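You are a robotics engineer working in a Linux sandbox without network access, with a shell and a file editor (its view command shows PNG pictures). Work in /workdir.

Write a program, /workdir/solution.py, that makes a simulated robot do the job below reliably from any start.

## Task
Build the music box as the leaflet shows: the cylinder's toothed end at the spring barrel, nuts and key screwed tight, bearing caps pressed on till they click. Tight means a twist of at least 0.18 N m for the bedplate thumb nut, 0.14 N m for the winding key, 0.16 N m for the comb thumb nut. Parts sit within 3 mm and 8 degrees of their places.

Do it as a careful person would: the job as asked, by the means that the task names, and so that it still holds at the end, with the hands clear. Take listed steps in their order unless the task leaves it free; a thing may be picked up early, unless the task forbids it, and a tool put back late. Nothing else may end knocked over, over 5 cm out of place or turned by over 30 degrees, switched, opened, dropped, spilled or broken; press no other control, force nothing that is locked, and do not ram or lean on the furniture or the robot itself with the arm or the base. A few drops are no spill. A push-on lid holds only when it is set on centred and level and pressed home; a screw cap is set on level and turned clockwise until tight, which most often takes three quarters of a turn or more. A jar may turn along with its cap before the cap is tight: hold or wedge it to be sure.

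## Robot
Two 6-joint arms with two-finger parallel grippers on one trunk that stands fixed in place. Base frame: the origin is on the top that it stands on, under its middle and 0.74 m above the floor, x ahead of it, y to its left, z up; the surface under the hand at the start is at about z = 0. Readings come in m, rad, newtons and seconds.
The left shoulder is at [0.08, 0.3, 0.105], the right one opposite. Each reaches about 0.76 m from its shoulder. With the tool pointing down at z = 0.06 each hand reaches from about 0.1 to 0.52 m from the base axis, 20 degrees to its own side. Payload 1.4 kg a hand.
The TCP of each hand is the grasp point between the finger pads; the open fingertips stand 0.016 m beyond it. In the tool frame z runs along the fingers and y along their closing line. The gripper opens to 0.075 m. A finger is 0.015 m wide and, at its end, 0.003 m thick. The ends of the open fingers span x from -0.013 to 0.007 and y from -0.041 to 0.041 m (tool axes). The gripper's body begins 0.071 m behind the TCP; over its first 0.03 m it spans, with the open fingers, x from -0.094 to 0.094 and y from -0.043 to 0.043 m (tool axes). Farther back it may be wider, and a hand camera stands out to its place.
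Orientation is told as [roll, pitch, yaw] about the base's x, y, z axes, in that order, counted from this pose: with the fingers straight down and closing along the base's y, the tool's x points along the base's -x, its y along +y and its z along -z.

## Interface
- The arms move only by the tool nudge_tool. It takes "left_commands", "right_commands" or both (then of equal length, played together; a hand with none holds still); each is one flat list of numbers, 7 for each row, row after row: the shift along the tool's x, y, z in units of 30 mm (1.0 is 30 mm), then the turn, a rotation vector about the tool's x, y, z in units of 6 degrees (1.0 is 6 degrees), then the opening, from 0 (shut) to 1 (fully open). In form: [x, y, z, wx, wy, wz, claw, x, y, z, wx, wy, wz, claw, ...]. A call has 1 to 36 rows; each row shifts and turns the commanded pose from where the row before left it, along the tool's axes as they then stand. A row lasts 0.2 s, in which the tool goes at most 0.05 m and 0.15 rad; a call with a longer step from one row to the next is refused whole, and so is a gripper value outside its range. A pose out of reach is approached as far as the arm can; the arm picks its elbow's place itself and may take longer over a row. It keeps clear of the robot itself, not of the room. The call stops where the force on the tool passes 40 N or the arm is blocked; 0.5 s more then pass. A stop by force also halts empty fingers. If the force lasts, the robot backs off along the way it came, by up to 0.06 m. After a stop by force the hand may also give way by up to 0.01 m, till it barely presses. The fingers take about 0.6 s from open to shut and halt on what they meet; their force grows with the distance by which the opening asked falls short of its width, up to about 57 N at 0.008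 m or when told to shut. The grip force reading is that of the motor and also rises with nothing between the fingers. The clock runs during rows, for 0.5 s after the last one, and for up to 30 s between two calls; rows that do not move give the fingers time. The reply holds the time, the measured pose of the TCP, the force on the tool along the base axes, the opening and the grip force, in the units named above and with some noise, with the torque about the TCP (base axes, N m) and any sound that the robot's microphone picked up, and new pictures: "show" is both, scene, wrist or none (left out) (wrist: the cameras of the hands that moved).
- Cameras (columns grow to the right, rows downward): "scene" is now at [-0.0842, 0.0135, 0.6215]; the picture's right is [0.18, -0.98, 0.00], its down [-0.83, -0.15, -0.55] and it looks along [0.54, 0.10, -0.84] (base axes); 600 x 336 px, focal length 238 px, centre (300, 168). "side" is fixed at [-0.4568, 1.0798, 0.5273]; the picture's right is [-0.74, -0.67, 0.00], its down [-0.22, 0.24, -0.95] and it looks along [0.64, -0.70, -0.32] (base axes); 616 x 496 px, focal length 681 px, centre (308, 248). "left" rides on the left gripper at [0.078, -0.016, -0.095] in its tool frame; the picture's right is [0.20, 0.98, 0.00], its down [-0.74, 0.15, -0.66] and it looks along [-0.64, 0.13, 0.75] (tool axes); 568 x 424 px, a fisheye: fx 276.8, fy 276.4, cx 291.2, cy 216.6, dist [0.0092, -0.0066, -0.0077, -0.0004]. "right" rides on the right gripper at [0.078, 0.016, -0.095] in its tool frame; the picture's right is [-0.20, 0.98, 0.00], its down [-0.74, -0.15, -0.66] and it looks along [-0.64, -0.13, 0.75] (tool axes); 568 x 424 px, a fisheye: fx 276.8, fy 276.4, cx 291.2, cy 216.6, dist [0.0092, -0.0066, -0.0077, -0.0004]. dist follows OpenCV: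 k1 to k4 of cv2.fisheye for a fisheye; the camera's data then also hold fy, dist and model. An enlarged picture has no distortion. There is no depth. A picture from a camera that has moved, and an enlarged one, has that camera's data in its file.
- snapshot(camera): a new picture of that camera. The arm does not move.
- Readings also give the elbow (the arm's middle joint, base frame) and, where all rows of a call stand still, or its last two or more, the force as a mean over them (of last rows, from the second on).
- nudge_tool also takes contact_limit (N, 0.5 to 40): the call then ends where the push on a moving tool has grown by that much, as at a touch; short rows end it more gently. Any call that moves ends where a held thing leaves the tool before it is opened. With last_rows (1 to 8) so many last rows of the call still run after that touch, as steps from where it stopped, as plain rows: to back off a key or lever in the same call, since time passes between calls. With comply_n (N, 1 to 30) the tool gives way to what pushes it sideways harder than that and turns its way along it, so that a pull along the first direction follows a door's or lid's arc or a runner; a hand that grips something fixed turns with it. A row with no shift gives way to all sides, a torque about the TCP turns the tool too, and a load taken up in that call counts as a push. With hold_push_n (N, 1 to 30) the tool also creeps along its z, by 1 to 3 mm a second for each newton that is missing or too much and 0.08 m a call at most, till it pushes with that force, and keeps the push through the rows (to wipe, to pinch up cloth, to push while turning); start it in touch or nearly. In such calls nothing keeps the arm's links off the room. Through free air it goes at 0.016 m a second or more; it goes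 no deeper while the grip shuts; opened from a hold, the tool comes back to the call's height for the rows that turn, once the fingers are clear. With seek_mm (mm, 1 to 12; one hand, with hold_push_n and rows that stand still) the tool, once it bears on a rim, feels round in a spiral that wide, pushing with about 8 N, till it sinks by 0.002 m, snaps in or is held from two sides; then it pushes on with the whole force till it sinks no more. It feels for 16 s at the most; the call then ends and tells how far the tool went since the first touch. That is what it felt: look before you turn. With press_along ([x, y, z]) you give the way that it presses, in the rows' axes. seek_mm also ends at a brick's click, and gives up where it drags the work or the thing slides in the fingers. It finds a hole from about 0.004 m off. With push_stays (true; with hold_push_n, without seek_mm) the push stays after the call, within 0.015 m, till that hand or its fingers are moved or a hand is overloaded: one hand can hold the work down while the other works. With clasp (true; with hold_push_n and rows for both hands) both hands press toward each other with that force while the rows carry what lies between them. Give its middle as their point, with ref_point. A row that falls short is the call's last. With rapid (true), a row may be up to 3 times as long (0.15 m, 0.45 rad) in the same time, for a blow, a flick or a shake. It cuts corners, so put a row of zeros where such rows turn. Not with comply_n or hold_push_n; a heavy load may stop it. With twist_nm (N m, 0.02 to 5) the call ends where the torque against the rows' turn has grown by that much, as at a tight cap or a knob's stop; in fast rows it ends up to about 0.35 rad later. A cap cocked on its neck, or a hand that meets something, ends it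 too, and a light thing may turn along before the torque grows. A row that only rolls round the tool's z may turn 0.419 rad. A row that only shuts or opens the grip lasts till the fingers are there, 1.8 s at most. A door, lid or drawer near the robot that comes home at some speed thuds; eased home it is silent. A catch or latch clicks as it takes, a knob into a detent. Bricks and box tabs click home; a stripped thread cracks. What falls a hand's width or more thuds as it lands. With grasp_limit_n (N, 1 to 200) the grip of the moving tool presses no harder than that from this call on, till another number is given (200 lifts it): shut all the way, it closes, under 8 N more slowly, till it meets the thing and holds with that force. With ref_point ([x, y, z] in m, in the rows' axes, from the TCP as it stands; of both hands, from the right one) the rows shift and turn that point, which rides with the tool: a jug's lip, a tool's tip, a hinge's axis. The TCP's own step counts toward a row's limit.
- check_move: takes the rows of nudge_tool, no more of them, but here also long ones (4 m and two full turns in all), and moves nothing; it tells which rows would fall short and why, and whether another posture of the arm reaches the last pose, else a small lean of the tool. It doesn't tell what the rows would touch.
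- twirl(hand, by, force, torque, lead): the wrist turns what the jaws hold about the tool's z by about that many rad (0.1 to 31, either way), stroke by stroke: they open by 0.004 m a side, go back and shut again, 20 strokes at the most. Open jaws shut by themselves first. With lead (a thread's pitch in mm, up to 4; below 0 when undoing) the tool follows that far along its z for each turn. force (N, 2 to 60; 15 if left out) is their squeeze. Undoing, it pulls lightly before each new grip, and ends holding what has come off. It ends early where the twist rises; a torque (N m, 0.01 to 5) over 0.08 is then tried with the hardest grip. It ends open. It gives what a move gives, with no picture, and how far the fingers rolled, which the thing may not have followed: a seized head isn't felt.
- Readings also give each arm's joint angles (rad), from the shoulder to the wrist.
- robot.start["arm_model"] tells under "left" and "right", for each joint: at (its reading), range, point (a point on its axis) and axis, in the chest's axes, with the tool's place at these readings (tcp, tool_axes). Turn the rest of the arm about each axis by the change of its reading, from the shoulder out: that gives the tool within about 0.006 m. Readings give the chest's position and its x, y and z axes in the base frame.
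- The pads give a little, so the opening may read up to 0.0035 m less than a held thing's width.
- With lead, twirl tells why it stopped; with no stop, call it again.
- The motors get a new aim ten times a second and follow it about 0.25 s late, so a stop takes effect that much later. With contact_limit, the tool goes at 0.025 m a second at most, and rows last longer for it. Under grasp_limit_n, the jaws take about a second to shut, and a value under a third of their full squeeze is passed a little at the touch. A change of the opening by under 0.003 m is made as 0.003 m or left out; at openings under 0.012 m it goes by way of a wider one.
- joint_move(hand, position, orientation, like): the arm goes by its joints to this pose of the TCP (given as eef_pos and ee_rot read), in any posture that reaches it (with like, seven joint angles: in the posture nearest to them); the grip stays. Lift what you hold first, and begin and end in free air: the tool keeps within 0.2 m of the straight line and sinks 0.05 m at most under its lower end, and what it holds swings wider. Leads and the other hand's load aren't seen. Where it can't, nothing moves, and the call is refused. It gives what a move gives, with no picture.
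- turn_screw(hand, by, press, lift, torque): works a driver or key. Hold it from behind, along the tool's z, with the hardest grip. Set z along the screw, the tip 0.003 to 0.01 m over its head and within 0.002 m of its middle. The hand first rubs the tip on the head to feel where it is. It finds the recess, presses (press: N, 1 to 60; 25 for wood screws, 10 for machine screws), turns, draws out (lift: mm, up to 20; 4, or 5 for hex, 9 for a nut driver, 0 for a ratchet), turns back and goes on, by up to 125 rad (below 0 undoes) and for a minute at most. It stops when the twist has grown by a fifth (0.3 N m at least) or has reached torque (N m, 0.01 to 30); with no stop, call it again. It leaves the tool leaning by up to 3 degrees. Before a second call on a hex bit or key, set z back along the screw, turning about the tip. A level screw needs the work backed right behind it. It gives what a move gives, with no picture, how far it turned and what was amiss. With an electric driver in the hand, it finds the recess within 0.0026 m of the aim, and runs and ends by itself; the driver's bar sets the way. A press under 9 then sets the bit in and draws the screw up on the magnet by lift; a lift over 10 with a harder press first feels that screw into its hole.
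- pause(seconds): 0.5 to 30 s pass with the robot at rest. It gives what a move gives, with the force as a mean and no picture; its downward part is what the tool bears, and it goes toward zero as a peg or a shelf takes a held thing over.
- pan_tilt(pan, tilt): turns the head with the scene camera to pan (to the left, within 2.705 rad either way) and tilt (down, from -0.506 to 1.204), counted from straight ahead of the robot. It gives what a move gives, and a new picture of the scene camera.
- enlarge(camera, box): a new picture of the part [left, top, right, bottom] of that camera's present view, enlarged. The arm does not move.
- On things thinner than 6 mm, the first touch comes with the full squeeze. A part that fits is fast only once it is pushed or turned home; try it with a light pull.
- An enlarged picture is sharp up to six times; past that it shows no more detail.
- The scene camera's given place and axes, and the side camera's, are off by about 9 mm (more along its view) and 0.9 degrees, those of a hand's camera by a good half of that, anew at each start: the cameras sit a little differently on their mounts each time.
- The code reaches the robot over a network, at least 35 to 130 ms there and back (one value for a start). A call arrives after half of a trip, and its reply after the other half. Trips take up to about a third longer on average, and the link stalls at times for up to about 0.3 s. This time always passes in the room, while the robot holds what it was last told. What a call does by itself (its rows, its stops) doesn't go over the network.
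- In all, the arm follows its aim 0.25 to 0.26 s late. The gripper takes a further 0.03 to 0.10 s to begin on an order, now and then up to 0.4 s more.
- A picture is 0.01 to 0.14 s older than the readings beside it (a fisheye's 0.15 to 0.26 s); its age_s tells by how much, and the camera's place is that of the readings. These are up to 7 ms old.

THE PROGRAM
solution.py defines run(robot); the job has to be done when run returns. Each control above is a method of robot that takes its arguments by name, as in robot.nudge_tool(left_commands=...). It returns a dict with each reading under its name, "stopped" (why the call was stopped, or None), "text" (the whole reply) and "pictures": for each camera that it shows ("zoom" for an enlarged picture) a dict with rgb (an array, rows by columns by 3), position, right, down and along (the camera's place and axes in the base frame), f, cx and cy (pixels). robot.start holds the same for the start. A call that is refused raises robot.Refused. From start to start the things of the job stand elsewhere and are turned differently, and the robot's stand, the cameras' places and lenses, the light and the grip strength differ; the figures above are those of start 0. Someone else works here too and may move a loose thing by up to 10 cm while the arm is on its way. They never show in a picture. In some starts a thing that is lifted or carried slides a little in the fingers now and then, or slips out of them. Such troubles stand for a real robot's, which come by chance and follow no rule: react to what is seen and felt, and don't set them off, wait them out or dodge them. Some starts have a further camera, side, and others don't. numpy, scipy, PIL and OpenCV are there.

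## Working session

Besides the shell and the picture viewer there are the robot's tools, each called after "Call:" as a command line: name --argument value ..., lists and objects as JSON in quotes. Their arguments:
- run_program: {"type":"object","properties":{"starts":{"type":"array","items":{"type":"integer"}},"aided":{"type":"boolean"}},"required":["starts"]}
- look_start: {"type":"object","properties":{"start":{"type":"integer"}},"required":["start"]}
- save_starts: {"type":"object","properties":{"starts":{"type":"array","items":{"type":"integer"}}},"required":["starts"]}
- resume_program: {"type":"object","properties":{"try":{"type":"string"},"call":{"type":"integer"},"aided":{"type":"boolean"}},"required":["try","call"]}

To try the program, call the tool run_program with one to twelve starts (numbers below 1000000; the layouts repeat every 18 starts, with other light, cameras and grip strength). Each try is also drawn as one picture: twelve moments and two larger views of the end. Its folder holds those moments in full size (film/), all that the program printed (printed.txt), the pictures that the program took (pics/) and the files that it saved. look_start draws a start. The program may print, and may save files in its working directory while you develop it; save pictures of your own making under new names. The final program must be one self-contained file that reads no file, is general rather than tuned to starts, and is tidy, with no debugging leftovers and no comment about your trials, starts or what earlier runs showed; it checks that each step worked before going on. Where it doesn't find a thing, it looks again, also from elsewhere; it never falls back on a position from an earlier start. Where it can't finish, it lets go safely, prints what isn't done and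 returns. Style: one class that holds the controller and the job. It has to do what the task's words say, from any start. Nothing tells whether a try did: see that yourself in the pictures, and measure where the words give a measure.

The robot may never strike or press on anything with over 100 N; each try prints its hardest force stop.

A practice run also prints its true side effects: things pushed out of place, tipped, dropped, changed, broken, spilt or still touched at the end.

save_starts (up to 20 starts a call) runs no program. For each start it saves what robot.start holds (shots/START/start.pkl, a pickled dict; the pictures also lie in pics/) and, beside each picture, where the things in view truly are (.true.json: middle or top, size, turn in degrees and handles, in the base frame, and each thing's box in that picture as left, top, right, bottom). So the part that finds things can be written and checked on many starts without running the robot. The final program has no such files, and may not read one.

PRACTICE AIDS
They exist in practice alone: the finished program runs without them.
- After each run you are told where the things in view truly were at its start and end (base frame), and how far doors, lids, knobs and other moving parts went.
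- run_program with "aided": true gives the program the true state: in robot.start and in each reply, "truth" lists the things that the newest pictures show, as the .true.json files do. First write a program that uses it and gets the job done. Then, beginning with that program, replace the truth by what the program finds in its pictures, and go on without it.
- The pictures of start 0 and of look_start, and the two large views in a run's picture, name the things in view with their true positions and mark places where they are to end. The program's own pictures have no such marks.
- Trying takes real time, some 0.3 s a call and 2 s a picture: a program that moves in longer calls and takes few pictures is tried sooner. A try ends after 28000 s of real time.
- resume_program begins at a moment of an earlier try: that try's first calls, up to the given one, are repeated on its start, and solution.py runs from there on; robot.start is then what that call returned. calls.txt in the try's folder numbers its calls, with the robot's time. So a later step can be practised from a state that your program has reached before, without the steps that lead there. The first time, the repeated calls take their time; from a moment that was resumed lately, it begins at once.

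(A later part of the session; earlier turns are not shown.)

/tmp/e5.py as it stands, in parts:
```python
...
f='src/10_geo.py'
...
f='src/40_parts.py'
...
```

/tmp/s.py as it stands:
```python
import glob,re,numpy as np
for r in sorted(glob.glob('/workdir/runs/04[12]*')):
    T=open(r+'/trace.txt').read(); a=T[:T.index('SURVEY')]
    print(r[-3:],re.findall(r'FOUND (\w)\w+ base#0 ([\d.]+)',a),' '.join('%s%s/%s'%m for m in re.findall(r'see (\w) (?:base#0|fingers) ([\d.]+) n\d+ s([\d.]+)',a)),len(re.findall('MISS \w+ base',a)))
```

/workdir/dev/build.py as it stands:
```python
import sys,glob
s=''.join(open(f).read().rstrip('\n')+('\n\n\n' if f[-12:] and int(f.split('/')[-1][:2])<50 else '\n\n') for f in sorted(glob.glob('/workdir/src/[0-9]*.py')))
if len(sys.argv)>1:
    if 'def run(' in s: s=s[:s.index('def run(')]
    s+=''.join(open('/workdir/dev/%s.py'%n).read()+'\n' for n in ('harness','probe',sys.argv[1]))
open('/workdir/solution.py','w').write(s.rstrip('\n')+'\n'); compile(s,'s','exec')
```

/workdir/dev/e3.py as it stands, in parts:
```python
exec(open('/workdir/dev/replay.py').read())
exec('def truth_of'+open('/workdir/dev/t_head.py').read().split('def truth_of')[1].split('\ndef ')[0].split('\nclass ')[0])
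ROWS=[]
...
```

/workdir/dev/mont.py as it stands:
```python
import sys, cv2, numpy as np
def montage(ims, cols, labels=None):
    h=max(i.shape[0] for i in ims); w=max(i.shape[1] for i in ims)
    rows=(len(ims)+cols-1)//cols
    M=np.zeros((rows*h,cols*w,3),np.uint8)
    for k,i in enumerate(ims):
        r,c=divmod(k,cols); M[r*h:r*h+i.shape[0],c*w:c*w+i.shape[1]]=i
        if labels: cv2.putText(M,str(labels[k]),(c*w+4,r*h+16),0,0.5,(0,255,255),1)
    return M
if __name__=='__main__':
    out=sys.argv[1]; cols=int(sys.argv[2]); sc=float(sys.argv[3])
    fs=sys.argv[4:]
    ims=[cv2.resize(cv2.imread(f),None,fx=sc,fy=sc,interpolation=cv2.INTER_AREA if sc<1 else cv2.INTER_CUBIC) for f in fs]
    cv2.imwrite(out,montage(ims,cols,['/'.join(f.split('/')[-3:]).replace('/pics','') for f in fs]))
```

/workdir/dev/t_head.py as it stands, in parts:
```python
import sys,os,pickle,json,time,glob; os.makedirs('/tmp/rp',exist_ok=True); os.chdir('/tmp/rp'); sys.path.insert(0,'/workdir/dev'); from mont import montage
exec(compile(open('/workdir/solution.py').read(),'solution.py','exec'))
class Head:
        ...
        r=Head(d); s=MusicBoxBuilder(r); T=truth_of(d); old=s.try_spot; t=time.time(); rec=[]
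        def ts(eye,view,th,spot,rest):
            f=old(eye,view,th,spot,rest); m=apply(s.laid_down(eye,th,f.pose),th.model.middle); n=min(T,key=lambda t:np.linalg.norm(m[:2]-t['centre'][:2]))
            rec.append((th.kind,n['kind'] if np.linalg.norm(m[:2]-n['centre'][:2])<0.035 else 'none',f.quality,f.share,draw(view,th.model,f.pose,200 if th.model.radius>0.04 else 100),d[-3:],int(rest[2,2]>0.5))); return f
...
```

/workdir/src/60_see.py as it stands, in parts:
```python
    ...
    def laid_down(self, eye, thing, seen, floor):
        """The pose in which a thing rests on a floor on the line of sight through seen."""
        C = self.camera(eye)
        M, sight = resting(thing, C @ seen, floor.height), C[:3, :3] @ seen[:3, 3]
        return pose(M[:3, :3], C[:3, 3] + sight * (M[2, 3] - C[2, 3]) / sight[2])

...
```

```bash
cd /workdir/dev && python3 - <<'E'
s=open('t_head.py').read()
s=s.replace("def ts(eye,view,th,spot,rest):","def ts(eye,view,th,spot,rest,floor):").replace("f=old(eye,view,th,spot,rest);","f=old(eye,view,th,spot,rest,floor);").replace("s.laid_down(eye,th,f.pose)","s.laid_down(eye,th,f.pose,floor)")
open('t_head.py','w').write(s)
E
cd /workdir && python3 dev/build.py x_full && (timeout 550 python3 -W ignore dev/t_head.py 038_start108 038_start109 038_start110 038_start111 > /tmp/h1.txt 2>&1 & timeout 550 python3 -W ignore dev/t_head.py 038_start112 038_start113 038_start114 038_start115 038_start116 > /tmp/h2.txt 2>&1; wait; cat /tmp/h1.txt /tmp/h2.txt)
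```

```text
108 0 15s 16 loose ['LOST cap']
108 1 17s 18 loose ['LOST cap']
109 0 14s 14 loose ['LOST governor', 'LOST comb nut', 'LOST middle bell']
109 1 15s 18 loose []
110 0 10s 10 loose ['LOST barrel', 'LOST key', 'LOST cap', 'LOST bedplate nut', 'LOST cap']
110 1 12s 12 loose ['LOST barrel', 'LOST key', 'LOST cap', 'LOST cap']
111 0 12s 11 loose ['LOST governor', 'LOST barrel', 'LOST key', 'LOST cap', 'LOST bedplate nut', 'LOST cap']
111 1 14s 16 loose ['LOST barrel', 'LOST key', 'LOST cap']
112 0 11s 10 loose ['LOST barrel', 'LOST key', 'LOST bedplate nut', 'LOST cap', 'LOST bedplate nut', 'LOST cap']
112 1 13s 13 loose ['LOST barrel', 'LOST cap', 'LOST bedplate nut', 'LOST cap']
113 0 13s 14 loose ['LOST barrel', 'LOST key', 'LOST cap', 'LOST bedplate nut', 'LOST cap']
113 1 15s 17 loose ['LOST barrel', 'LOST key', 'LOST cap', 'LOST bedplate nut', 'LOST cap']
114 0 14s 14 loose ['LOST barrel', 'LOST cap', 'LOST cap']
114 1 16s 15 loose ['LOST barrel', 'LOST cap', 'LOST cap']
115 0 13s 16 loose []
115 1 15s 17 loose []
116 0 12s 15 loose ['LOST bedplate', 'LOST barrel', 'LOST bedplate nut', 'LOST cap', 'LOST bedplate nut', 'LOST cap']
116 1 14s 19 loose ['LOST bedplate', 'LOST barrel', 'LOST cap', 'LOST bedplate nut', 'LOST cap']
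```

```bash
cd /workdir && cat dev/src_c8/*.py > /tmp/sol_c8.py && sed -e "s#/workdir/solution.py#/tmp/sol_c8.py#; s/spot,rest,floor/spot,rest/g; s/f.pose,floor)/f.pose)/" dev/t_head.py > /tmp/t_head8.py && (timeout 550 python3 -W ignore /tmp/t_head8.py 038_start108 038_start109 038_start110 038_start111 > /tmp/h1.txt 2>&1 & timeout 550 python3 -W ignore /tmp/t_head8.py 038_start112 038_start113 038_start114 038_start115 038_start116 > /tmp/h2.txt 2>&1; wait; cat /tmp/h1.txt /tmp/h2.txt | grep -v "^... 0")
```

```text
Traceback (most recent call last):
  File "/tmp/t_head8.py", line 39, in <module>
    r=Head(d); s=MusicBoxBuilder(r); T=truth_of(d); old=s.try_spot; t=time.time(); rec=[]
                                       ~~~~~~~~^^^
  File "/tmp/t_head8.py", line 22, in truth_of
    for t in json.load(open(f))['things']: T[(t['name'],tuple(t['centre']))]=dict(t,kind=NAMES.get(t['name'],t['name']))
                                                                                         ^^^^^
NameError: name 'NAMES' is not defined. Did you mean: 'AXES'?
Traceback (most recent call last):
  File "/tmp/t_head8.py", line 39, in <module>
    r=Head(d); s=MusicBoxBuilder(r); T=truth_of(d); old=s.try_spot; t=time.time(); rec=[]
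                                       ~~~~~~~~^^^
  File "/tmp/t_head8.py", line 22, in truth_of
    for t in json.load(open(f))['things']: T[(t['name'],tuple(t['centre']))]=dict(t,kind=NAMES.get(t['name'],t['name']))
                                                                                         ^^^^^
NameError: name 'NAMES' is not defined. Did you mean: 'AXES'?
```

```bash
cd /workdir && cat dev/src_c8/*.py dev/harness.py > /tmp/sol_c8.py && (timeout 550 python3 -W ignore /tmp/t_head8.py 038_start108 038_start109 038_start110 038_start111 > /tmp/h1.txt 2>&1 & timeout 550 python3 -W ignore /tmp/t_head8.py 038_start112 038_start113 038_start114 038_start115 038_start116 > /tmp/h2.txt 2>&1; wait; cat /tmp/h1.txt /tmp/h2.txt | grep -v "^... 0")
```

```text
108 1 16s 17 loose ['WRONG key 3mm 90deg', 'LOST cap']
109 1 14s 18 loose ['WRONG key 4mm 90deg']
110 1 12s 12 loose ['LOST barrel', 'LOST key', 'LOST cap', 'LOST cap']
111 1 14s 14 loose ['LOST barrel', 'LOST key', 'LOST cap']
112 1 11s 12 loose ['LOST barrel', 'WRONG key 2mm 90deg', 'LOST cap', 'LOST bedplate nut', 'LOST cap']
113 1 14s 16 loose ['LOST barrel', 'LOST key', 'LOST cap', 'LOST bedplate nut', 'LOST cap']
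114 1 14s 14 loose ['LOST barrel', 'WRONG key 4mm 90deg', 'LOST cap', 'LOST cap']
115 1 15s 17 loose ['WRONG key 8mm 90deg']
116 1 14s 18 loose ['LOST bedplate', 'LOST barrel', 'LOST key', 'LOST cap', 'LOST bedplate nut', 'LOST cap']
```

Call:
run_program --starts '[313,322]'

```text
start 313: the program ran to its end; ended at 2209 s after 2265 calls; force stops 0; side effects: none; picture: runs/044_start313/film.png
truly, at the start (base frame, m): bedplate middle [0.602, 0.324, 0.026], turned -177.0 degrees; spring barrel middle [0.452, 0.454, 0.012], turned -5.0 degrees; pinned cylinder middle [0.57, -0.272, 0.018], turned 114.0 degrees; steel comb middle [0.209, 0.026, 0.006], turned 74.0 degrees; governor middle [0.439, -0.509, 0.024], turned -34.0 degrees; governor fan middle [0.327, -0.427, 0.007], turned 59.0 degrees; large bell middle [0.31, -0.225, 0.013], turned 105.0 degrees; middle bell middle [0.443, -0.247, 0.013], turned -140.0 degrees; small bell middle [0.353, -0.504, 0.013], turned -176.0 degrees; bedplate thumb nut middle [0.354, 0.229, 0.009], turned 62.0 degrees; bedplate thumb nut middle [0.279, 0.342, 0.009], turned -135.0 degrees; winding key middle [0.259, 0.202, 0.007], turned 27.0 degrees; bearing cap middle [0.364, 0.169, 0.008], turned 74.0 degrees; bearing cap middle [0.41, 0.268, 0.008], turned 24.0 degrees; comb thumb nut middle [0.396, -0.31, 0.009], turned -138.0 degrees; comb thumb nut middle [0.465, -0.408, 0.009], turned -44.0 degrees
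truly, at the end (base frame, m): bedplate middle [0.374, -0.019, 0.055], turned -90.0 degrees; spring barrel middle [0.4, 0.082, 0.046], turned 147.0 degrees; pinned cylinder middle [0.387, -0.018, 0.058], turned -90.0 degrees; steel comb middle [0.347, -0.02, 0.063], turned -90.0 degrees; governor middle [0.4, -0.119, 0.058], turned 0.0 degrees; governor fan middle [0.4, -0.119, 0.071], turned 106.0 degrees; large bell middle [0.462, 0.042, 0.088], turned 142.0 degrees; middle bell middle [0.516, -0.19, 0.013], turned -12.0 degrees; small bell middle [0.353, -0.504, 0.013], turned -176.0 degrees; bedplate thumb nut middle [0.338, 0.08, 0.043], turned -155.0 degrees; bedplate thumb nut middle [0.338, -0.12, 0.043], turned 88.0 degrees; winding key middle [0.401, 0.082, 0.073], turned -77.0 degrees; bearing cap middle [0.387, 0.047, 0.076], turned 91.0 degrees; bearing cap middle [0.387, -0.085, 0.076], turned -91.0 degrees; comb thumb nut middle [0.337, 0.018, 0.078], turned 115.0 degrees; comb thumb nut middle [0.337, -0.056, 0.078], turned -7.0 degrees
Stopped: the middle bell was not found
Not done: middle bell, small bell

start 322: the program ran to its end; ended at 1535 s after 988 calls; force stops 0; side effects: none; picture: runs/044_start322/film.png
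truly, at the start (base frame, m): bedplate middle [0.37, 0.535, 0.026], turned -90.0 degrees; spring barrel middle [0.23, 0.582, 0.012], turned -142.0 degrees; pinned cylinder middle [0.384, -0.006, 0.018], turned -74.0 degrees; steel comb middle [0.247, -0.003, 0.006], turned 172.0 degrees; governor middle [0.16, -0.235, 0.024], turned 57.0 degrees; governor fan middle [0.295, -0.247, 0.007], turned -54.0 degrees; large bell middle [0.097, 0.068, 0.013], turned -30.0 degrees; middle bell middle [0.429, -0.171, 0.013], turned 140.0 degrees; small bell middle [0.12, -0.082, 0.013], turned -48.0 degrees; bedplate thumb nut middle [0.262, 0.441, 0.009], turned 2.0 degrees; bedplate thumb nut middle [0.163, 0.458, 0.009], turned -96.0 degrees; winding key middle [0.132, 0.372, 0.007], turned -8.0 degrees; bearing cap middle [0.027, 0.456, 0.008], turned -63.0 degrees; bearing cap middle [0.228, 0.701, 0.008], turned -103.0 degrees; comb thumb nut middle [0.341, -0.173, 0.009], turned 57.0 degrees; comb thumb nut middle [0.315, -0.116, 0.009], turned 87.0 degrees
truly, at the end (base frame, m): bedplate middle [0.273, 0.231, 0.055], turned -90.0 degrees; spring barrel middle [0.3, 0.332, 0.046], turned 105.0 degrees; pinned cylinder middle [0.286, 0.232, 0.058], turned -90.0 degrees; steel comb middle [0.247, 0.231, 0.063], turned -90.0 degrees; governor middle [0.3, 0.13, 0.058], turned 91.0 degrees; governor fan middle [0.3, 0.13, 0.071], turned 1.0 degrees; large bell middle [0.361, 0.292, 0.088], turned 23.0 degrees; middle bell middle [0.361, 0.23, 0.088], turned -176.0 degrees; small bell middle [0.361, 0.174, 0.088], turned 18.0 degrees; bedplate thumb nut middle [0.237, 0.33, 0.043], turned 70.0 degrees; bedplate thumb nut middle [0.237, 0.13, 0.043], turned 78.0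 degrees; winding key middle [0.3, 0.332, 0.073], turned 58.0 degrees; bearing cap middle [0.286, 0.165, 0.076], turned -91.0 degrees; bearing cap middle [0.286, 0.297, 0.076], turned 91.0 degrees; comb thumb nut middle [0.236, 0.194, 0.078], turned 73.0 degrees; comb thumb nut middle [0.236, 0.268, 0.078], turned 146.0 degrees
The music box is built.
```

```bash
cd /workdir && python3 -W ignore dev/brief.py 044 2>&1 | cut -c1-260
```

```text
044_start313 2209s 
    0 bedplate@50 88s: relay@66 reach@73
    4 cap@317 58s: miss:cap:0.31@331
    6 comb@388 69s: relay@401 miss:comb:0.52@403
    8 comb nut@528 183s: LEFT@541 FAIL:insert@543 found:r0.71,z0.9,up1.@553
    12 key@720 203s: relay@734 relay@754 miss:key:0.27@763 found:l0.64,z1.37,up1.@770 FAIL:take@770
    14 middle bell@880 772s: LEFT@893 FAIL:insert@895 found:r0.46,z1.25,up-0.57@999 miss:middle_bell:0.86@1002 FAIL:take@1015 found:s0.64,z1.31,up1.@1028 found:r0.36,z1.26,up-0.57@1270 miss:middle_bell:0.88@1273 FAIL:take@1283 found:s0.62,z1.31,up1.@1297 found
044_start322 1535s 
    1 bedplate nut@115 227s: 
    2 bedplate nut@269 179s: miss:bedplate_nut:0.00@273 found:l0.77,z0.91,up1.@277 FAIL:take@277
    4 cap@394 55s: catch@416
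    9 governor@652 70s: relay@666
    12 key@780 194s: miss:key:0.08@792 miss:key:0.11@792 miss:key:0.14@792 miss:key:0.08@794 miss:key:0.11@794 miss:key:0.13@794 relay@794 miss:key:0.17@796 miss:key:0.15@796 miss:key:0.18@796 miss:key:0.25@801 found:l0.58,z0.68,up-0.@802 ..13
    14 middle bell@932 42s: miss:bedplate:1.00@943 miss:bedplate:1.00@950 miss:bedplate:1.00@957
```

```bash
cd /workdir && awk '/CHECKPOINT before 14/{f=1} f' runs/044_start313/trace.txt | cut -c1-200 | head -90
```

```text
[880] CHECKPOINT before 14 middle bell clock 1437.4 real 2352
[880] ADVANCE middle bell clock 1437
[880] plan middle bell#15 [ 45. -24.   1.] 0.0s right lean 30 -> [ 0.46 -0.01  0.07];
[884]   see r middle bell#15 0.93 n182 s1.0 [ 0.  -1.6  0.3 -2.5 -2.2 -1.5]
[886]   see r middle bell#15 0.91 n185 s0.6 [ 0.1  0.1  0.5 -1.2 -3.1  0.1]
[886]   settle 0 calls 0.9 [-2.8  1.   3.2]
[888]   settle 1 calls 0.4 [ 0.3 -0.5 -0.8]
[892]   see r middle bell#15 0.95 n118 s0.5 [-0.5  0.   0.7  0.2  1.4  0.1]
[892] took True 0.0125 [ 0.5 -0.7 -3.3]
[893] TEXT stopped in row 6 (right hand): the held thing left the tool; the commanded pose is now the measured one
[895] TRAVEL FAILED right [45.78 -1.35 14.82]
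[895] FAILED [('advance', 1997), ('insert', 1795)]
[895] ADVANCE middle bell clock 1459
[912]   see s base#0 0.92 n444 s2.0 [-0.8  0.8  1.2 -0.7 -1.6  0.4]
[913]     try middle bell#15 [ 52. -19.   1.] [ 0.  0. -1.] table q 0.21 share 0.60
[934]   see s base#0 0.92 n449 s1.2 [-0.9  0.1  0.9 -0.3 -0.4  0.6]
[962]     try middle bell#15 [ 52. -18.   1.] [ 0.  0. -1.] table q 0.23 share 0.67
[976]     try middle bell#15 [ 52. -18.   1.] [ 0.  0. -1.] table q 0.24 share 0.68
[996]     try middle bell#15 [ 52. -19.   1.] [ 0.    0.82 -0.57] table q 0.46 share 0.93
[996]     try middle bell#15 [ 52. -19.   1.] [ 0.  0. -1.] table q 0.22 share 0.61
[999]   see r middle bell#15 0.93 n21 s0.5 [ 1.1 -0.6 -1.2 -0.9  3.7  0. ]
[999] FOUND right middle bell#15 0.46 [ 51.81 -18.31   1.25] up [ 0.    0.82 -0.57]
[999] plan middle bell#15 [ 52. -18.   1.] 5.0s right lean 17 -> [ 0.39 -0.25  0.02]; right lean 45 -> [0.24 0.02 0.01]; left lean 30 -> [ 0.46 -0.01  0.07];
[1002]   MISS right middle bell#15 share 0.86 n 11
[1007]     try middle bell#15 [ 52. -18.   1.] [ 0.  0. -1.] table q 0.21 share 0.78
[1011]     try middle bell#15 [ 52. -18.   1.] [ 0.  0. -1.] table q 0.23 share 0.82
[1015] FAILED [('take', 2138), ('take', 1644)]
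[1015] took False 0.0589 [-1.8  1.4  1.6]
[1015] ADVANCE middle bell clock 1515
[1018]   see s base#0 0.92 n446 s1.1 [-0.6  0.2  0.9 -0.7 -0.7  0.4]
[1019]     try middle bell#15 [ 35. -49.   1.] [0. 0. 1.] table q 0.47 share 0.89
[1019]     try middle bell#15 [ 35. -49.   1.] [ 0.    0.82 -0.57] table q 0.24 share 0.55
[1028]   see s small bell#16 0.96 n93 s0.1 [-0.   0.   0.1 -0.7  1.2  0. ]
[1028] FOUND scene small bell#16 0.64 [ 35.66 -49.71   1.31] up [-0. -0.  1.]
[1041]   see s base#0 0.92 n449 s0.8 [-0.5 -0.   0.6 -0.1 -0.3  0.4]
[1070]     try middle bell#15 [ 52. -18.   1.] [ 0.  0. -1.] table q 0.23 share 0.68
[1071]     try middle bell#15 [ 52. -18.   1.] [ 0.  0. -1.] table q 0.26 share 0.75
[1081]     try middle bell#15 [ 52. -18.   1.] [ 0.  0. -1.] table q 0.22 share 0.65
[1152]   see s base#0 0.91 n383 s0.6 [-0.2  0.   0.4 -0.7 -0.7  0.6]
[1173]   see s base#0 0.89 n479 s0.9 [-0.2  0.2  0.3 -0.4 -0.5 -0.2]
[1200]   see s base#0 0.92 n372 s0.6 [-0.3 -0.1  0.2 -0.3 -0.3  0.2]
[1247]     try middle bell#15 [ 52. -18.   1.] [ 0.  0. -1.] table q 0.33 share 0.83
[1248]     try middle bell#15 [ 52. -18.   1.] [ 0.  0. -1.] table q 0.28 share 0.73
[1267]     try middle bell#15 [ 52. -20.   1.] [ 0.    0.82 -0.57] table q 0.36 share 0.83
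[1270]   see r middle bell#15 0.83 n24 s0.9 [-1.   0.5  0.7  1.5  6.5 -0. ]
[1270] FOUND right middle bell#15 0.36 [ 51.69 -18.1    1.26] up [ 0.    0.82 -0.57]
[1270] plan middle bell#15 [ 52. -18.   1.] 5.3s right lean 17 -> [ 0.39 -0.25  0.02]; right lean 45 -> [0.24 0.02 0.01]; left lean 30 -> [ 0.46 -0.01  0.07];
[1273]   MISS right middle bell#15 share 0.88 n 10
[1283] FAILED [('take', 2138), ('take', 1644)]
[1283] took False 0.0589 [-0.4 -0.4  2.8]
[1283] ADVANCE middle bell clock 1664
[1286]   see s base#0 0.92 n445 s0.5 [-0.3  0.1  0.4 -0.2 -0.3  0.1]
[1287]     try middle bell#15 [ 35. -49.   1.] [0. 0. 1.] table q 0.46 share 0.88
[1287]     try middle bell#15 [ 35. -49.   1.] [ 0.    0.82 -0.57] table q 0.24 share 0.54
[1297]   see s small bell#16 0.95 n93 s0.1 [-0.1  0.1  0.1 -1.  -0.8 -0. ]
[1297] FOUND scene small bell#16 0.62 [ 35.62 -49.69   1.31] up [ 0. -0.  1.]
[1311]   see s base#0 0.91 n449 s0.6 [-0.4  0.   0.4 -0.2 -0.2  0.2]
[1342]     try middle bell#15 [ 52. -18.   1.] [ 0.  0. -1.] table q 0.24 share 0.72
[1343]     try middle bell#15 [ 52. -18.   1.] [ 0.  0. -1.] table q 0.26 share 0.75
[1351]     try middle bell#15 [ 52. -18.   1.] [ 0.  0. -1.] table q 0.26 share 0.69
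[1353]     try middle bell#15 [ 52. -18.   1.] [ 0.  0. -1.] table q 0.23 share 0.64
[1429]   see s base#0 0.91 n383 s0.3 [-0.1 -0.   0.1 -0.4 -0.4  0.3]
[1450]   see s base#0 0.94 n479 s0.6 [-0.1  0.1  0.1 -0.  -0.3 -0. ]
[1454]     try middle bell#15 [ 52. -18.   1.] [ 0.    0.82 -0.57] table q 0.41 share 0.92
[1463]   see s middle bell#15 0.92 n15 s0.4 [ 0.3 -0.1 -0.3 -0.6 -1.4 -0. ]
[1463] FOUND scene middle bell#15 0.41 [ 51.32 -19.31   1.25] up [ 0.    0.82 -0.57]
[1463] plan middle bell#15 [ 51. -19.   1.] 4.9s right lean 48 -> [0.24 0.05 0.01]; left lean 30 -> [ 0.46 -0.01  0.08];
[1466]   MISS right middle bell#15 share 0.67 n 40
[1471] FAILED [('take', 2138), ('take', 1644)]
[1471] took False 0.0589 [-10.3   2.1  -2.3]
[1473]   see r fingers 0.93 n240 s0.5 [ 0.2  0.2 -0.2 -1.9  2.  -1.7]
[1473]   see r base#0 0.90 n233 s0.3 [-0.2 -0.4  0.3 -0.4 -1.9 -4.5]
[1495]   see r fingers 0.90 n126 s0.4 [-0.1 -0.   0.1  0.1  0.7 -1.2]
[1495]   see r base#0 0.88 n236 s1.0 [-0.3  1.3  0.7  2.3  1.   3.7]
[1515]   see r fingers 0.97 n126 s0.4 [ 0.  -0.   0.  -2.1 -0.2 -1.1]
[1515]   see r base#0 0.90 n231 s1.1 [ 0.1  1.  -0.6  0.4 -1.3  3.4]
[1546]   see r fingers 0.90 n240 s0.3 [-0.   0.1 -0.  -1.   1.  -0.2]
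[1546]   see r base#0 0.89 n207 s0.6 [ 0.5 -0.6  0.1 -0.4 -0.7  0.1]
[1551]     try middle bell#15 [ 52. -18.   1.] [ 0.    0.82 -0.57] table q 0.22 share 0.66
[1552]     try middle bell#15 [ 52. -18.   1.] [ 0.  0. -1.] table q 0.21 share 0.58
[1565]   see r fingers 0.93 n126 s0.3 [ 0.  -0.1  0.  -1.2  0.2 -0.7]
[1565]   see r base#0 0.91 n197 s0.7 [-0.5  0.6 -0.   0.1  0.6  3.1]
[1568]     try middle bell#15 [ 52. -18.   1.] [ 0.  0. -1.] table q 0.28 share 0.69
[1570]     try middle bell#15 [ 52. -18.   1.] [ 0.  0. -1.] table q 0.27 share 0.63
[1591]   see r fingers 0.90 n126 s0.3 [-0.  -0.   0.  -0.5  0.1 -0.6]
[1591]   see r base#0 0.92 n212 s0.4 [-0.1 -0.3 -0.2  0.2  0.3 -1.8]
[1596]     try middle bell#15 [ 52. -19.   1.] [ 0.    0.82 -0.57] table q 0.24 share 0.55
[1611] ADVANCE middle bell clock 1838
[1614]   see s base#0 0.92 n445 s0.3 [-0.2  0.   0.2 -0.2 -0.2  0.1]
[1615]     try middle bell#15 [ 35. -49.   1.] [0. 0. 1.] table q 0.46 share 0.88
```

```bash
cd /workdir && cat dev/show.py | head -40; ls runs/044_start313 | grep -E "p(099|100|101|126|127|146)" | tr '\n' ' '
```

```text
"""show.py run n1 n2 ... [-k kinds] : pictures of those calls with model overlays"""
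from lib import *
run=sorted(glob.glob('/workdir/runs/%s*'%sys.argv[1]))[0]; log={e['n']:e for e in pickle.load(open(run+'/log.pkl','rb'))}; T={t.kind:t for t in make_things()}; ims=[]; raw='-r' in sys.argv
size=int(os.environ.get('S',568))
for n in [int(a) for a in sys.argv[2:] if a.isdigit()]:
    e=log[n]
    for c in e['pics']:
        v=load(run,e,c); k=n
        while c=='zoom' and not [x for x in log[k]['pics'] if x!='zoom']: k-=1
        eye=e['kw']['camera'] if c=='zoom' else c
        if eye not in e['cam']: continue
        last=log[max(j for j in log if j<=n and 'left_eef_pos' in log[j])]
        items=[(T[a[0]].model,inv(e['cam'][eye])@M) for a,(st,M) in e['things'].items()]
        cov=placed(hand_model(round(last[eye+'_grip_width']*1e3)),inv(e['mount'][eye])).solids[:-1] if eye in SIDE else []
        im=np.ascontiguousarray(v.rgb[...,::-1])
        for j,(p,M) in enumerate([] if raw else items):
            S=visible_edges(p,M,v,cov+[x for i,(q,N) in enumerate(items) if i!=j for x in placed(q,N).solids])
            for (u,w),d in zip(S.pixels-0.5,S.across): cv2.line(im,(int(16*(u-d[1]*1.5)),int(16*(w+d[0]*1.5))),(int(16*(u+d[1]*1.5)),int(16*(w-d[0]*1.5))),[(0,0,255),(255,255,0),(255,0,255),(0,255,255)][j%4],1,cv2.LINE_AA,4)
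        if eye in SIDE: im=np.ascontiguousarray(im[::-1,::-1])
        im=cv2.resize(im,None,fx=size/im.shape[1],fy=size/im.shape[1],interpolation=cv2.INTER_AREA)
        cv2.putText(im,str(n),(4,16),0,0.55,(255,255,255),2); ims.append(im)
cv2.imwrite('/workdir/dev/m1.png',montage(ims,int(os.environ.get('C',3))))
p0990_zoom.png p0991_right.png p0992_zoom.png p0993_zoom.png p0994_zoom.png p0995_zoom.png p0996_zoom.png p0997_zoom.png p0998_zoom.png p0999_zoom.png p1000_right.png p1001_zoom.png p1002_zoom.png p1003_zoom.png p1004_zoom.png p1005_zoom.png p1006_zoom.png p1007_zoom.png p1008_zoom.png p1009_zoom.png p1010_zoom.png p1011_zoom.png p1012_zoom.png p1013_zoom.png p1014_zoom.png p1015_zoom.png p1017_scene.png p1018_zoom.png p1019_zoom.png p1260_zoom.png p1261_zoom.png p1262_zoom.png p1263_zoom.png p1264_right.png p1265_zoom.png p1266_zoom.png p1267_zoom.png p1268_zoom.png p1269_zoom.png p1270_zoom.png p1271_right.png p1272_zoom.png p1273_zoom.png p1274_zoom.png p1275_zoom.png p1276_zoom.png p1277_zoom.png p1278_zoom.png p1279_zoom.png p1460_zoom.png p1461_zoom.png p1462_zoom.png p1463_zoom.png p1464_right.png p1465_zoom.png p1466_zoom.png p1467_zoom.png p1468_zoom.png p1469_zoom.png 
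```

```bash
cd /workdir && cat src/30_vision.py; grep -n "def bell_shape" -A14 src/35_models.py; sed -n 1,134p src/20_shapes.py
```

```text
# ---------------------------------------------------------------------------------------------------- pictures


def camera_pose(picture):
    U, _, V = np.linalg.svd(np.c_[picture['right'], picture['down'], picture['along']])
    return pose(U @ V, picture['position'])


def make_view(picture):
    lab = cv2.cvtColor(np.asarray(picture['rgb'], np.float32) / 255, cv2.COLOR_RGB2Lab)
    return Record(rgb=picture['rgb'], lab=cv2.GaussianBlur(lab * np.float32([1, 1.5, 1]), (0, 0), 0.8),
                  focus=np.array([picture['f'], picture.get('fy', picture['f'])]),
                  centre=np.array([picture['cx'], picture['cy']]), size=np.array(lab.shape[1::-1]),
                  bend=picture['dist'] if picture.get('model') == 'fisheye' else None, slopes={},
                  tones=None, likeness={})


def fisheye_gain(view, angle):
    return np.polyval([*view.bend[::-1], 1.0], angle * angle)


def project(view, points):
    """Pixels of points that are given in the camera's frame."""
    if view.bend is None:
        return view.centre + view.focus * points[..., :2] / np.maximum(points[..., 2:], 1e-6)
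    radius = np.linalg.norm(points[..., :2], axis=-1, keepdims=True) + 1e-12
    angle = np.arctan2(radius, points[..., 2:])
    return view.centre + view.focus * points[..., :2] * angle * fisheye_gain(view, angle) / radius


def rays(view, pixels):
    flat = (pixels - view.centre) / view.focus
    radius = np.linalg.norm(flat, axis=-1, keepdims=True) + 1e-12
    angle = np.arctan(radius) if view.bend is None else radius
    for _ in range(0 if view.bend is None else 6):
        angle = radius / fisheye_gain(view, angle)
    return np.concatenate([flat / radius * np.sin(angle), np.cos(angle)], -1)


def in_picture(view, points, border=5):
    pixels = project(view, points)
    inside = (pixels > border).all(-1) & (pixels < view.size - border).all(-1) & (points[..., 2] > 0.02)
    return inside if view.bend is None else inside & (np.linalg.norm(pixels - view.centre, axis=-1) < 275 - border)


def visible_edges(piece, M, view, cover=()):
    """The samples that show of a shape at M; M and the covering solids are given in the camera's frame."""
    eye = inv(M)[:3, 3]
    points, along, normal, weight = outline_of(piece, eye)
    keep = np.flatnonzero((weight > 0) & in_picture(view, apply(M, points)))
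    keep = keep[~hidden(piece.solids, points[keep], eye, -0.0003)]
    keep = keep[~hidden(cover, apply(M, points[keep]), np.zeros(3), 0.001)]
    seen = apply(M, points[keep])
    pixels = project(view, seen)
    rate = np.stack([(project(view, seen + M[:3, k] * 1e-5) - pixels) * 1e5 for k in range(3)], -1)
    across = unit(np.einsum('nij,nj->ni', rate, along[keep]))[:, ::-1] * [-1, 1]
    gain = np.einsum('ni,nij->nj', across, rate)
    sign = np.where((gain * normal[keep]).sum(1) < 0, -1, 1)[:, None]
    return Record(index=keep, points=points[keep], pixels=pixels, across=across * sign, gain=gain * sign,
                  weight=weight[keep], luma=piece.edges[keep, 15])


def pick_colours(image, pixels):
    flat = (pixels.reshape(len(pixels), -1, 2) - 0.5).clip(-1e4, 1e4).astype(np.float32)
    values = cv2.remap(image, flat, None, cv2.INTER_LINEAR, borderMode=cv2.BORDER_REPLICATE)
    return values.reshape(pixels.shape[:-1] + image.shape[2:])


def match_edges(view, edges, reach, likely=0.0, leeway=1e3):
    """How far across each sample the picture has an edge, within reach pixels, and how clear that edge is.
    Edges count for less the more they lie beyond leeway from the likely offset."""
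    steps = np.arange(-reach - 2, reach + 3)
    along = edges.across[:, ::-1] * [1, -1]
    strips = pick_colours(view.lab, edges.pixels[:, None, None] + edges.across[:, None, None] * steps[:, None]
                          + along[:, None, None] * np.array([-1.5, 0, 1.5])[:, None, None])
    strips[..., 0] *= edges.luma[:, None, None]
    mean = strips.mean(1)
    slope = np.linalg.norm(mean[:, 2:] - mean[:, :-2], axis=-1) / 2
    grain = np.linalg.norm(strips[:, 2, 2:-2] - strips[:, 0, 2:-2], axis=-1) / 3
    middle = slope[:, 1:-1]
    peaks = (middle >= slope[:, :-2]) & (middle > slope[:, 2:]) & (middle > 1.5 * grain) & (middle > 0.7)
    clear = peaks * middle / (middle + 4) * np.exp(-0.5 * ((steps[2:-2, None] - likely) / leeway).T ** 4)
    best, row = (clear * np.exp(-0.5 * (steps[2:-2] / (0.9 * reach)) ** 2)).argmax(1), np.arange(len(clear))
    before, peak, after = slope[row, best], slope[row, best + 1], slope[row, best + 2]
    fine = np.clip(0.5 * (before - after) / np.minimum(before - 2 * peak + after, -1e-6), -0.5, 0.5)
    return steps[2:-2][best] + fine, clear[row, best]


def pixel_doubt(edges, doubt):
    """How each sample moves across the picture for a twist of the shape, and how far it may be off."""
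    J = np.c_[edges.gain, np.cross(edges.points, edges.gain)]
    return J, np.sqrt(np.einsum('ni,ij,nj->n', J, doubt, J))


def fit_pose(piece, views, expected, doubt, cover=(), start=None, reaches=(10, 6, 4, 3, 2, 2)):
    """Fits a shape's pose in the camera's frame to its edges in the views, of which the last is the finest;
    doubt is the covariance of expected."""
    M, prior = expected if start is None else start, np.linalg.inv(doubt)
    for widest in reaches:
        found, away, step = [], gap(expected, M), np.zeros(6)
        for view in views:
            edges, reach = visible_edges(piece, M, view, cover), widest if view is views[-1] else 2
            if len(edges.weight):
                J, sigma = pixel_doubt(edges, doubt)
                found.append(np.c_[J, *match_edges(view, edges, reach, -J @ away, 3 * sigma + 1), edges.weight, reach + 0 * sigma])
        if not found:
            return Record(pose=M, share=0.0, count=0.0, surprise=0.0)
        J, (offset, clear, weight, reach) = np.vstack(found)[:, :6], np.vstack(found)[:, 6:].T
        for scale in (1.0, 0.6, 0.4, 0.3):
            trust = weight * clear / (1 + ((offset - J @ step) / np.maximum(scale * reach, 0.6)) ** 2) ** 2
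            trust /= np.maximum(1.0, reach / 3) ** 2
            information = J.T @ (J * trust[:, None])
            step = np.linalg.solve(information + prior, J.T @ (trust * offset) - prior @ away)
        M, left = nudged(M, step), offset - J @ step
    share = (weight * (clear > 0.15) * (np.abs(left) < 1.2)).sum() / weight.sum()
    return Record(pose=M, share=share, count=weight.sum(), surprise=np.sqrt((away + step) @ prior @ (away + step)),
                  information=information, pull=J.T @ (trust * left))


def edge_strengths(view, blur):
    """For eight directions, how much of an edge each pixel is."""
    if blur not in view.slopes:
        soft = cv2.GaussianBlur(view.lab, (0, 0), blur)
        dx, dy = (cv2.Sobel(soft, -1, *order, scale=blur / 8) for order in ((1, 0), (0, 1)))
        xx, xy, yy = (dx * dx).sum(-1), (dx * dy).sum(-1), (dy * dy).sum(-1)
        slopes = np.array([np.sqrt(np.abs(c * c * xx + 2 * c * s * xy + s * s * yy), dtype=np.float32)
                           for c, s, _ in map(heading, np.arange(8) * np.pi / 8)])
        slopes = np.maximum(slopes - np.roll(slopes, 4, 0), 0)
        view.slopes[blur] = slopes / (slopes + 4)
    return view.slopes[blur]


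def slide_search(piece, M, view, reach, cover=(), blur=2.0):
    """Slides the outline over the picture by up to reach pixels; gives the best score and the pose that goes with it."""
    edges = visible_edges(piece, M, view, cover)
    if len(edges.weight) < 4:
        return 0.0, M
    steps = np.arange(-int(reach / blur), int(reach / blur) + 1) * blur
    way = np.round(np.arctan2(edges.across[:, 1], edges.across[:, 0]) * 8 / np.pi).astype(int) % 8
    u, v = ((edges.pixels[:, k, None] + steps).astype(int).clip(0, view.size[k] - 1) for k in (0, 1))
    score = np.einsum('n,nij->ij', edges.weight / edges.weight.sum(),
                      edge_strengths(view, blur)[way[:, None, None], v[:, :, None], u[:, None, :]])
    row, column = np.unravel_index(score.argmax(), score.shape)
    middle = apply(M, edges.points.mean(0))
    aim = rays(view, project(view, middle) + [steps[column], steps[row]])
    return score[row, column], pose(turn(np.cross(unit(middle), aim))) @ M


90:def bell_shape(radius, lip=2.0, knob=7.0, top=26.0, hole=2.78, root=16.0):
91-    angles = np.linspace(0, np.arccos(knob / radius), 7)
92-    dome = list(zip(radius * np.cos(angles), lip + (root - lip) * np.sin(angles) / np.sin(angles[-1])))
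93-    return join(turned(dome, 2, 0.4), rim(radius, 0, 40, 0.5, 0.4, 0, -1), rod(knob, root, top, 4, 0.6),
94-                lathe((radius, root), (knob, root, 0, 1.5), (knob, top, 2, 2), (hole, top, 1, 1), (hole, 0)))
95-
96-
97-def finger_edges(width):
98-    """The edges of both fingers as the hand's camera sees them, in the tool's frame."""
99-    pieces = []
100-    for side in (1, -1):
101-        outer = [(x, side * (width / 2 + y), z) for x, y, z in ((7, 3.2, 15), (7.14, 7.84, -11.1), (7.37, 24, -50))]
102-        inner = [(x, side * (width / 2 - 0.39 + (16 - z) * 0.0536), z)
103-                 for x, z in ((-2.05, 15), (-16.8, 2.5), (-43.3, -28), (7, 14), (7.37, -40))]
104-        pieces += [line(a, b, X, (0, side, 0.3), count=16) for a, b in zip(outer, outer[1:])]
# ---------------------------------------------------------------------------------------------------- shapes
# A shape has convex solids, as rows of planes, and samples along its edges. A sample holds its place, its direction,
# the normals of its two faces, the radius of its rounding, its weights as an outline and as a crease, and how much
# brightness counts beside colour. A sample on a turned surface has no faces: it holds its place on the axis, the axis,
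# the slope of the surface and the radius, and finds its own place for each view.


def shape(edges=(), solids=()):
    return Record(edges=np.vstack([np.zeros((0, 16)), *edges]), solids=list(solids))


def join(*pieces):
    return shape([piece.edges for piece in pieces], [solid for piece in pieces for solid in piece.solids])


def placed(piece, M):
    edges, R, p = piece.edges.copy(), M[:3, :3], M[:3, 3]
    faced = edges[:, 6:9].any(1)
    edges[:, 0:3], edges[:, 3:6] = apply(M, edges[:, 0:3]), edges[:, 3:6] @ R.T
    edges[faced, 6:12] = (edges[faced, 6:12].reshape(-1, 3) @ R.T).reshape(-1, 6)
    return shape([edges], [np.c_[s[:, :3] @ R.T, s[:, 3] + s[:, :3] @ R.T @ p] for s in piece.solids])


def samples(points, along, face, other_face, rounding, outline, crease, luma=1.0):
    columns = [points * MM, along, face, other_face, np.multiply(rounding, MM), outline, crease, luma]
    return np.hstack([np.broadcast_to(c, (len(points), k)) for c, k in zip(columns, (3, 3, 3, 3, 1, 1, 1, 1))])


def hull(points):
    planes = np.unique(ConvexHull(np.array(points) * MM).equations.round(6), axis=0)
    return shape(solids=[planes * [1, 1, 1, -1]])


def line(start, end, face, other_face, outline=1.0, crease=0.0, rounding=0.0, count=6):
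    start, end = np.array(start, float), np.array(end, float)
    points = start + np.outer((np.arange(count) + 0.5) / count, end - start)
    return shape([samples(points, unit(end - start), unit(np.array(face)), unit(np.array(other_face)),
                          rounding, outline, crease)])


def box(low, high, counts=(0, 0, 0), rounding=0.0, outline=1.0, crease=0.0, foot=1.0):
    low, high = np.array(low, float), np.array(high, float)
    middle, half = (low + high) / 2, (high - low) / 2 - rounding
    pieces = [shape(solids=[np.c_[np.vstack([AXES, -AXES]), (np.r_[high, -low] - 0.3 * rounding) * MM]])]
    for a, first, second in itertools.product(range(3), (1, -1), (1, -1)):
        face, other_face = first * AXES[(a + 1) % 3], second * AXES[(a + 2) % 3]
        centre, reach = middle + (face + other_face) * half, AXES[a] * half
        weight = outline * (foot if (face + other_face)[2] < 0 else 1.0)
        if counts[a]:
            pieces.append(line(centre - reach, centre + reach, face, other_face, weight, crease, rounding, counts[a]))
    return join(*pieces)


def rim(radius, z, count=24, rounding=0.0, outline=1.0, crease=1.0, up=1, hole=False):
    """The round edge of a face that looks up or down."""
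    out = np.array([heading(a) for a in (np.arange(count) + 0.5) * 2 * np.pi / count])
    side = -1 if hole else 1
    points = out * (radius - side * rounding) + Z * (z - up * rounding)
    return shape([samples(points, np.cross(Z, out), Z * up, out * side, rounding, outline, crease)])


def lathe(*profile):
    """The round edges of a turned part. Its profile runs from the underside out, up and in again; each point is a
    radius, a height, and, for an edge, its weights as an outline and as a crease."""
    edges = []
    for before, (radius, z, outline, crease), after in zip(profile, profile[1:], profile[2:]):
        count = int(8.5 + 2 * radius)
        out = np.array([heading(a) for a in (np.arange(count) + 0.5) * 2 * np.pi / count])
        faces = [unit(out * (b[1] - a[1]) - Z * (b[0] - a[0])) for a, b in ((before, (radius, z)), ((radius, z), after))]
        if outline or crease:
            edges.append(samples(out * radius + Z * z, np.cross(Z, out), *faces, 0, outline, crease))
    return shape(edges)


def turned(profile, count=4, outline=1.0, luma=1.0):
    """A convex solid of revolution about z from its (radius, z) profile, listed upward."""
    edges = []
    for ((r0, z0), (r1, z1)), side in itertools.product(zip(profile, profile[1:]), (1, -1)):
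        share = (np.arange(count) + 0.5) / max(count, 1)
        edges.append(samples(np.outer(z0 + (z1 - z0) * share, Z), Z, 0, [(r0 - r1) / (z1 - z0), side, 0],
                             (r0 + (r1 - r0) * share)[:, None], outline, 0, luma))
    ring = [heading(a) for a in np.arange(10) * np.pi / 5]
    return shape(edges, hull([r * out + Z * z for r, z in profile for out in ring]).solids)


def rod(radius, z0, z1, count=4, outline=1.0, luma=1.0):
    return turned([(radius, z0), (radius, z1)], count, outline, luma)


def outline_of(piece, eye):
    """Where the samples lie as seen from eye, their directions, their outward normals and their weights."""
    E = piece.edges
    points, along, face, other_face = E[:, 0:3].copy(), E[:, 3:6].copy(), E[:, 6:9], E[:, 9:12]
    sight = eye - points
    view = unit(sight)
    front, other_front = (face * view).sum(1) > 0, (other_face * view).sum(1) > 0
    across = np.cross(along, view)
    normal = unit(across) * np.where(((face + other_face) * across).sum(1) < 0, -1, 1)[:, None]
    crease = front & other_front
    normal[crease] = unit(face + other_face)[crease]
    weight = np.where(crease, E[:, 14], E[:, 13]) * (front | other_front) * (np.linalg.norm(across, axis=1) > 0.2)
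    smooth = ~face.any(1)
    points[~smooth] += normal[~smooth] * E[~smooth, 12:13]
    axis, slope, side, radius = along[smooth], E[smooth, 9], E[smooth, 10], E[smooth, 12]
    rise = (sight[smooth] * axis).sum(1)
    flat = sight[smooth] - axis * rise[:, None]
    cosine = np.clip((radius - slope * rise) / (np.linalg.norm(flat, axis=1) + 1e-9), -1, 1)
    sine = side * np.sqrt(1 - cosine ** 2)
    out = unit(flat) * cosine[:, None] + np.cross(axis, unit(flat)) * sine[:, None]
    points[smooth] += out * radius[:, None]
    normal[smooth] = unit(out + axis * slope[:, None])
    along[smooth] = unit(np.cross(normal[smooth], eye - points[smooth]))
    weight[smooth] = E[smooth, 13] * (np.abs(cosine) < 0.995)
    return points, along, normal, weight


def hidden(solids, points, eye, margin):
    """Which points have a solid, grown by margin, between them and the eye."""
    out, sight = np.zeros(len(points), bool), eye - points
    for solid in solids:
        rate = sight @ solid[:, :3].T
        share = (solid[:, 3] + margin - points @ solid[:, :3].T) / np.where(np.abs(rate) < 1e-12, 1e-12, rate)
        out |= np.where(rate < 0, share, 0).max(1).clip(0, None) < np.where(rate < 0, 1, share).min(1).clip(None, 1)
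    return out


def clearance(solids, points):
    """About how far each point lies outside the solids."""
    out = np.full(points.shape[:-1], 1.0)
    for solid in solids:
        out = np.minimum(out, (points @ solid[:, :3].T - solid[:, 3]).max(-1))
    return out
```

```bash
cd /workdir && S=400 C=4 python3 -W ignore dev/show.py 044_start313 913 962 996 1002 1000 1267 1273 1466 && cp dev/m1.png dev/m2.png && S=400 C=4 python3 -W ignore dev/show.py 044_start313 913 962 996 1002 1000 1267 1273 1466 -r && python3 dev/mont.py dev/m3.png 1 1 dev/m1.png dev/m2.png
```

```text
(no output)
```

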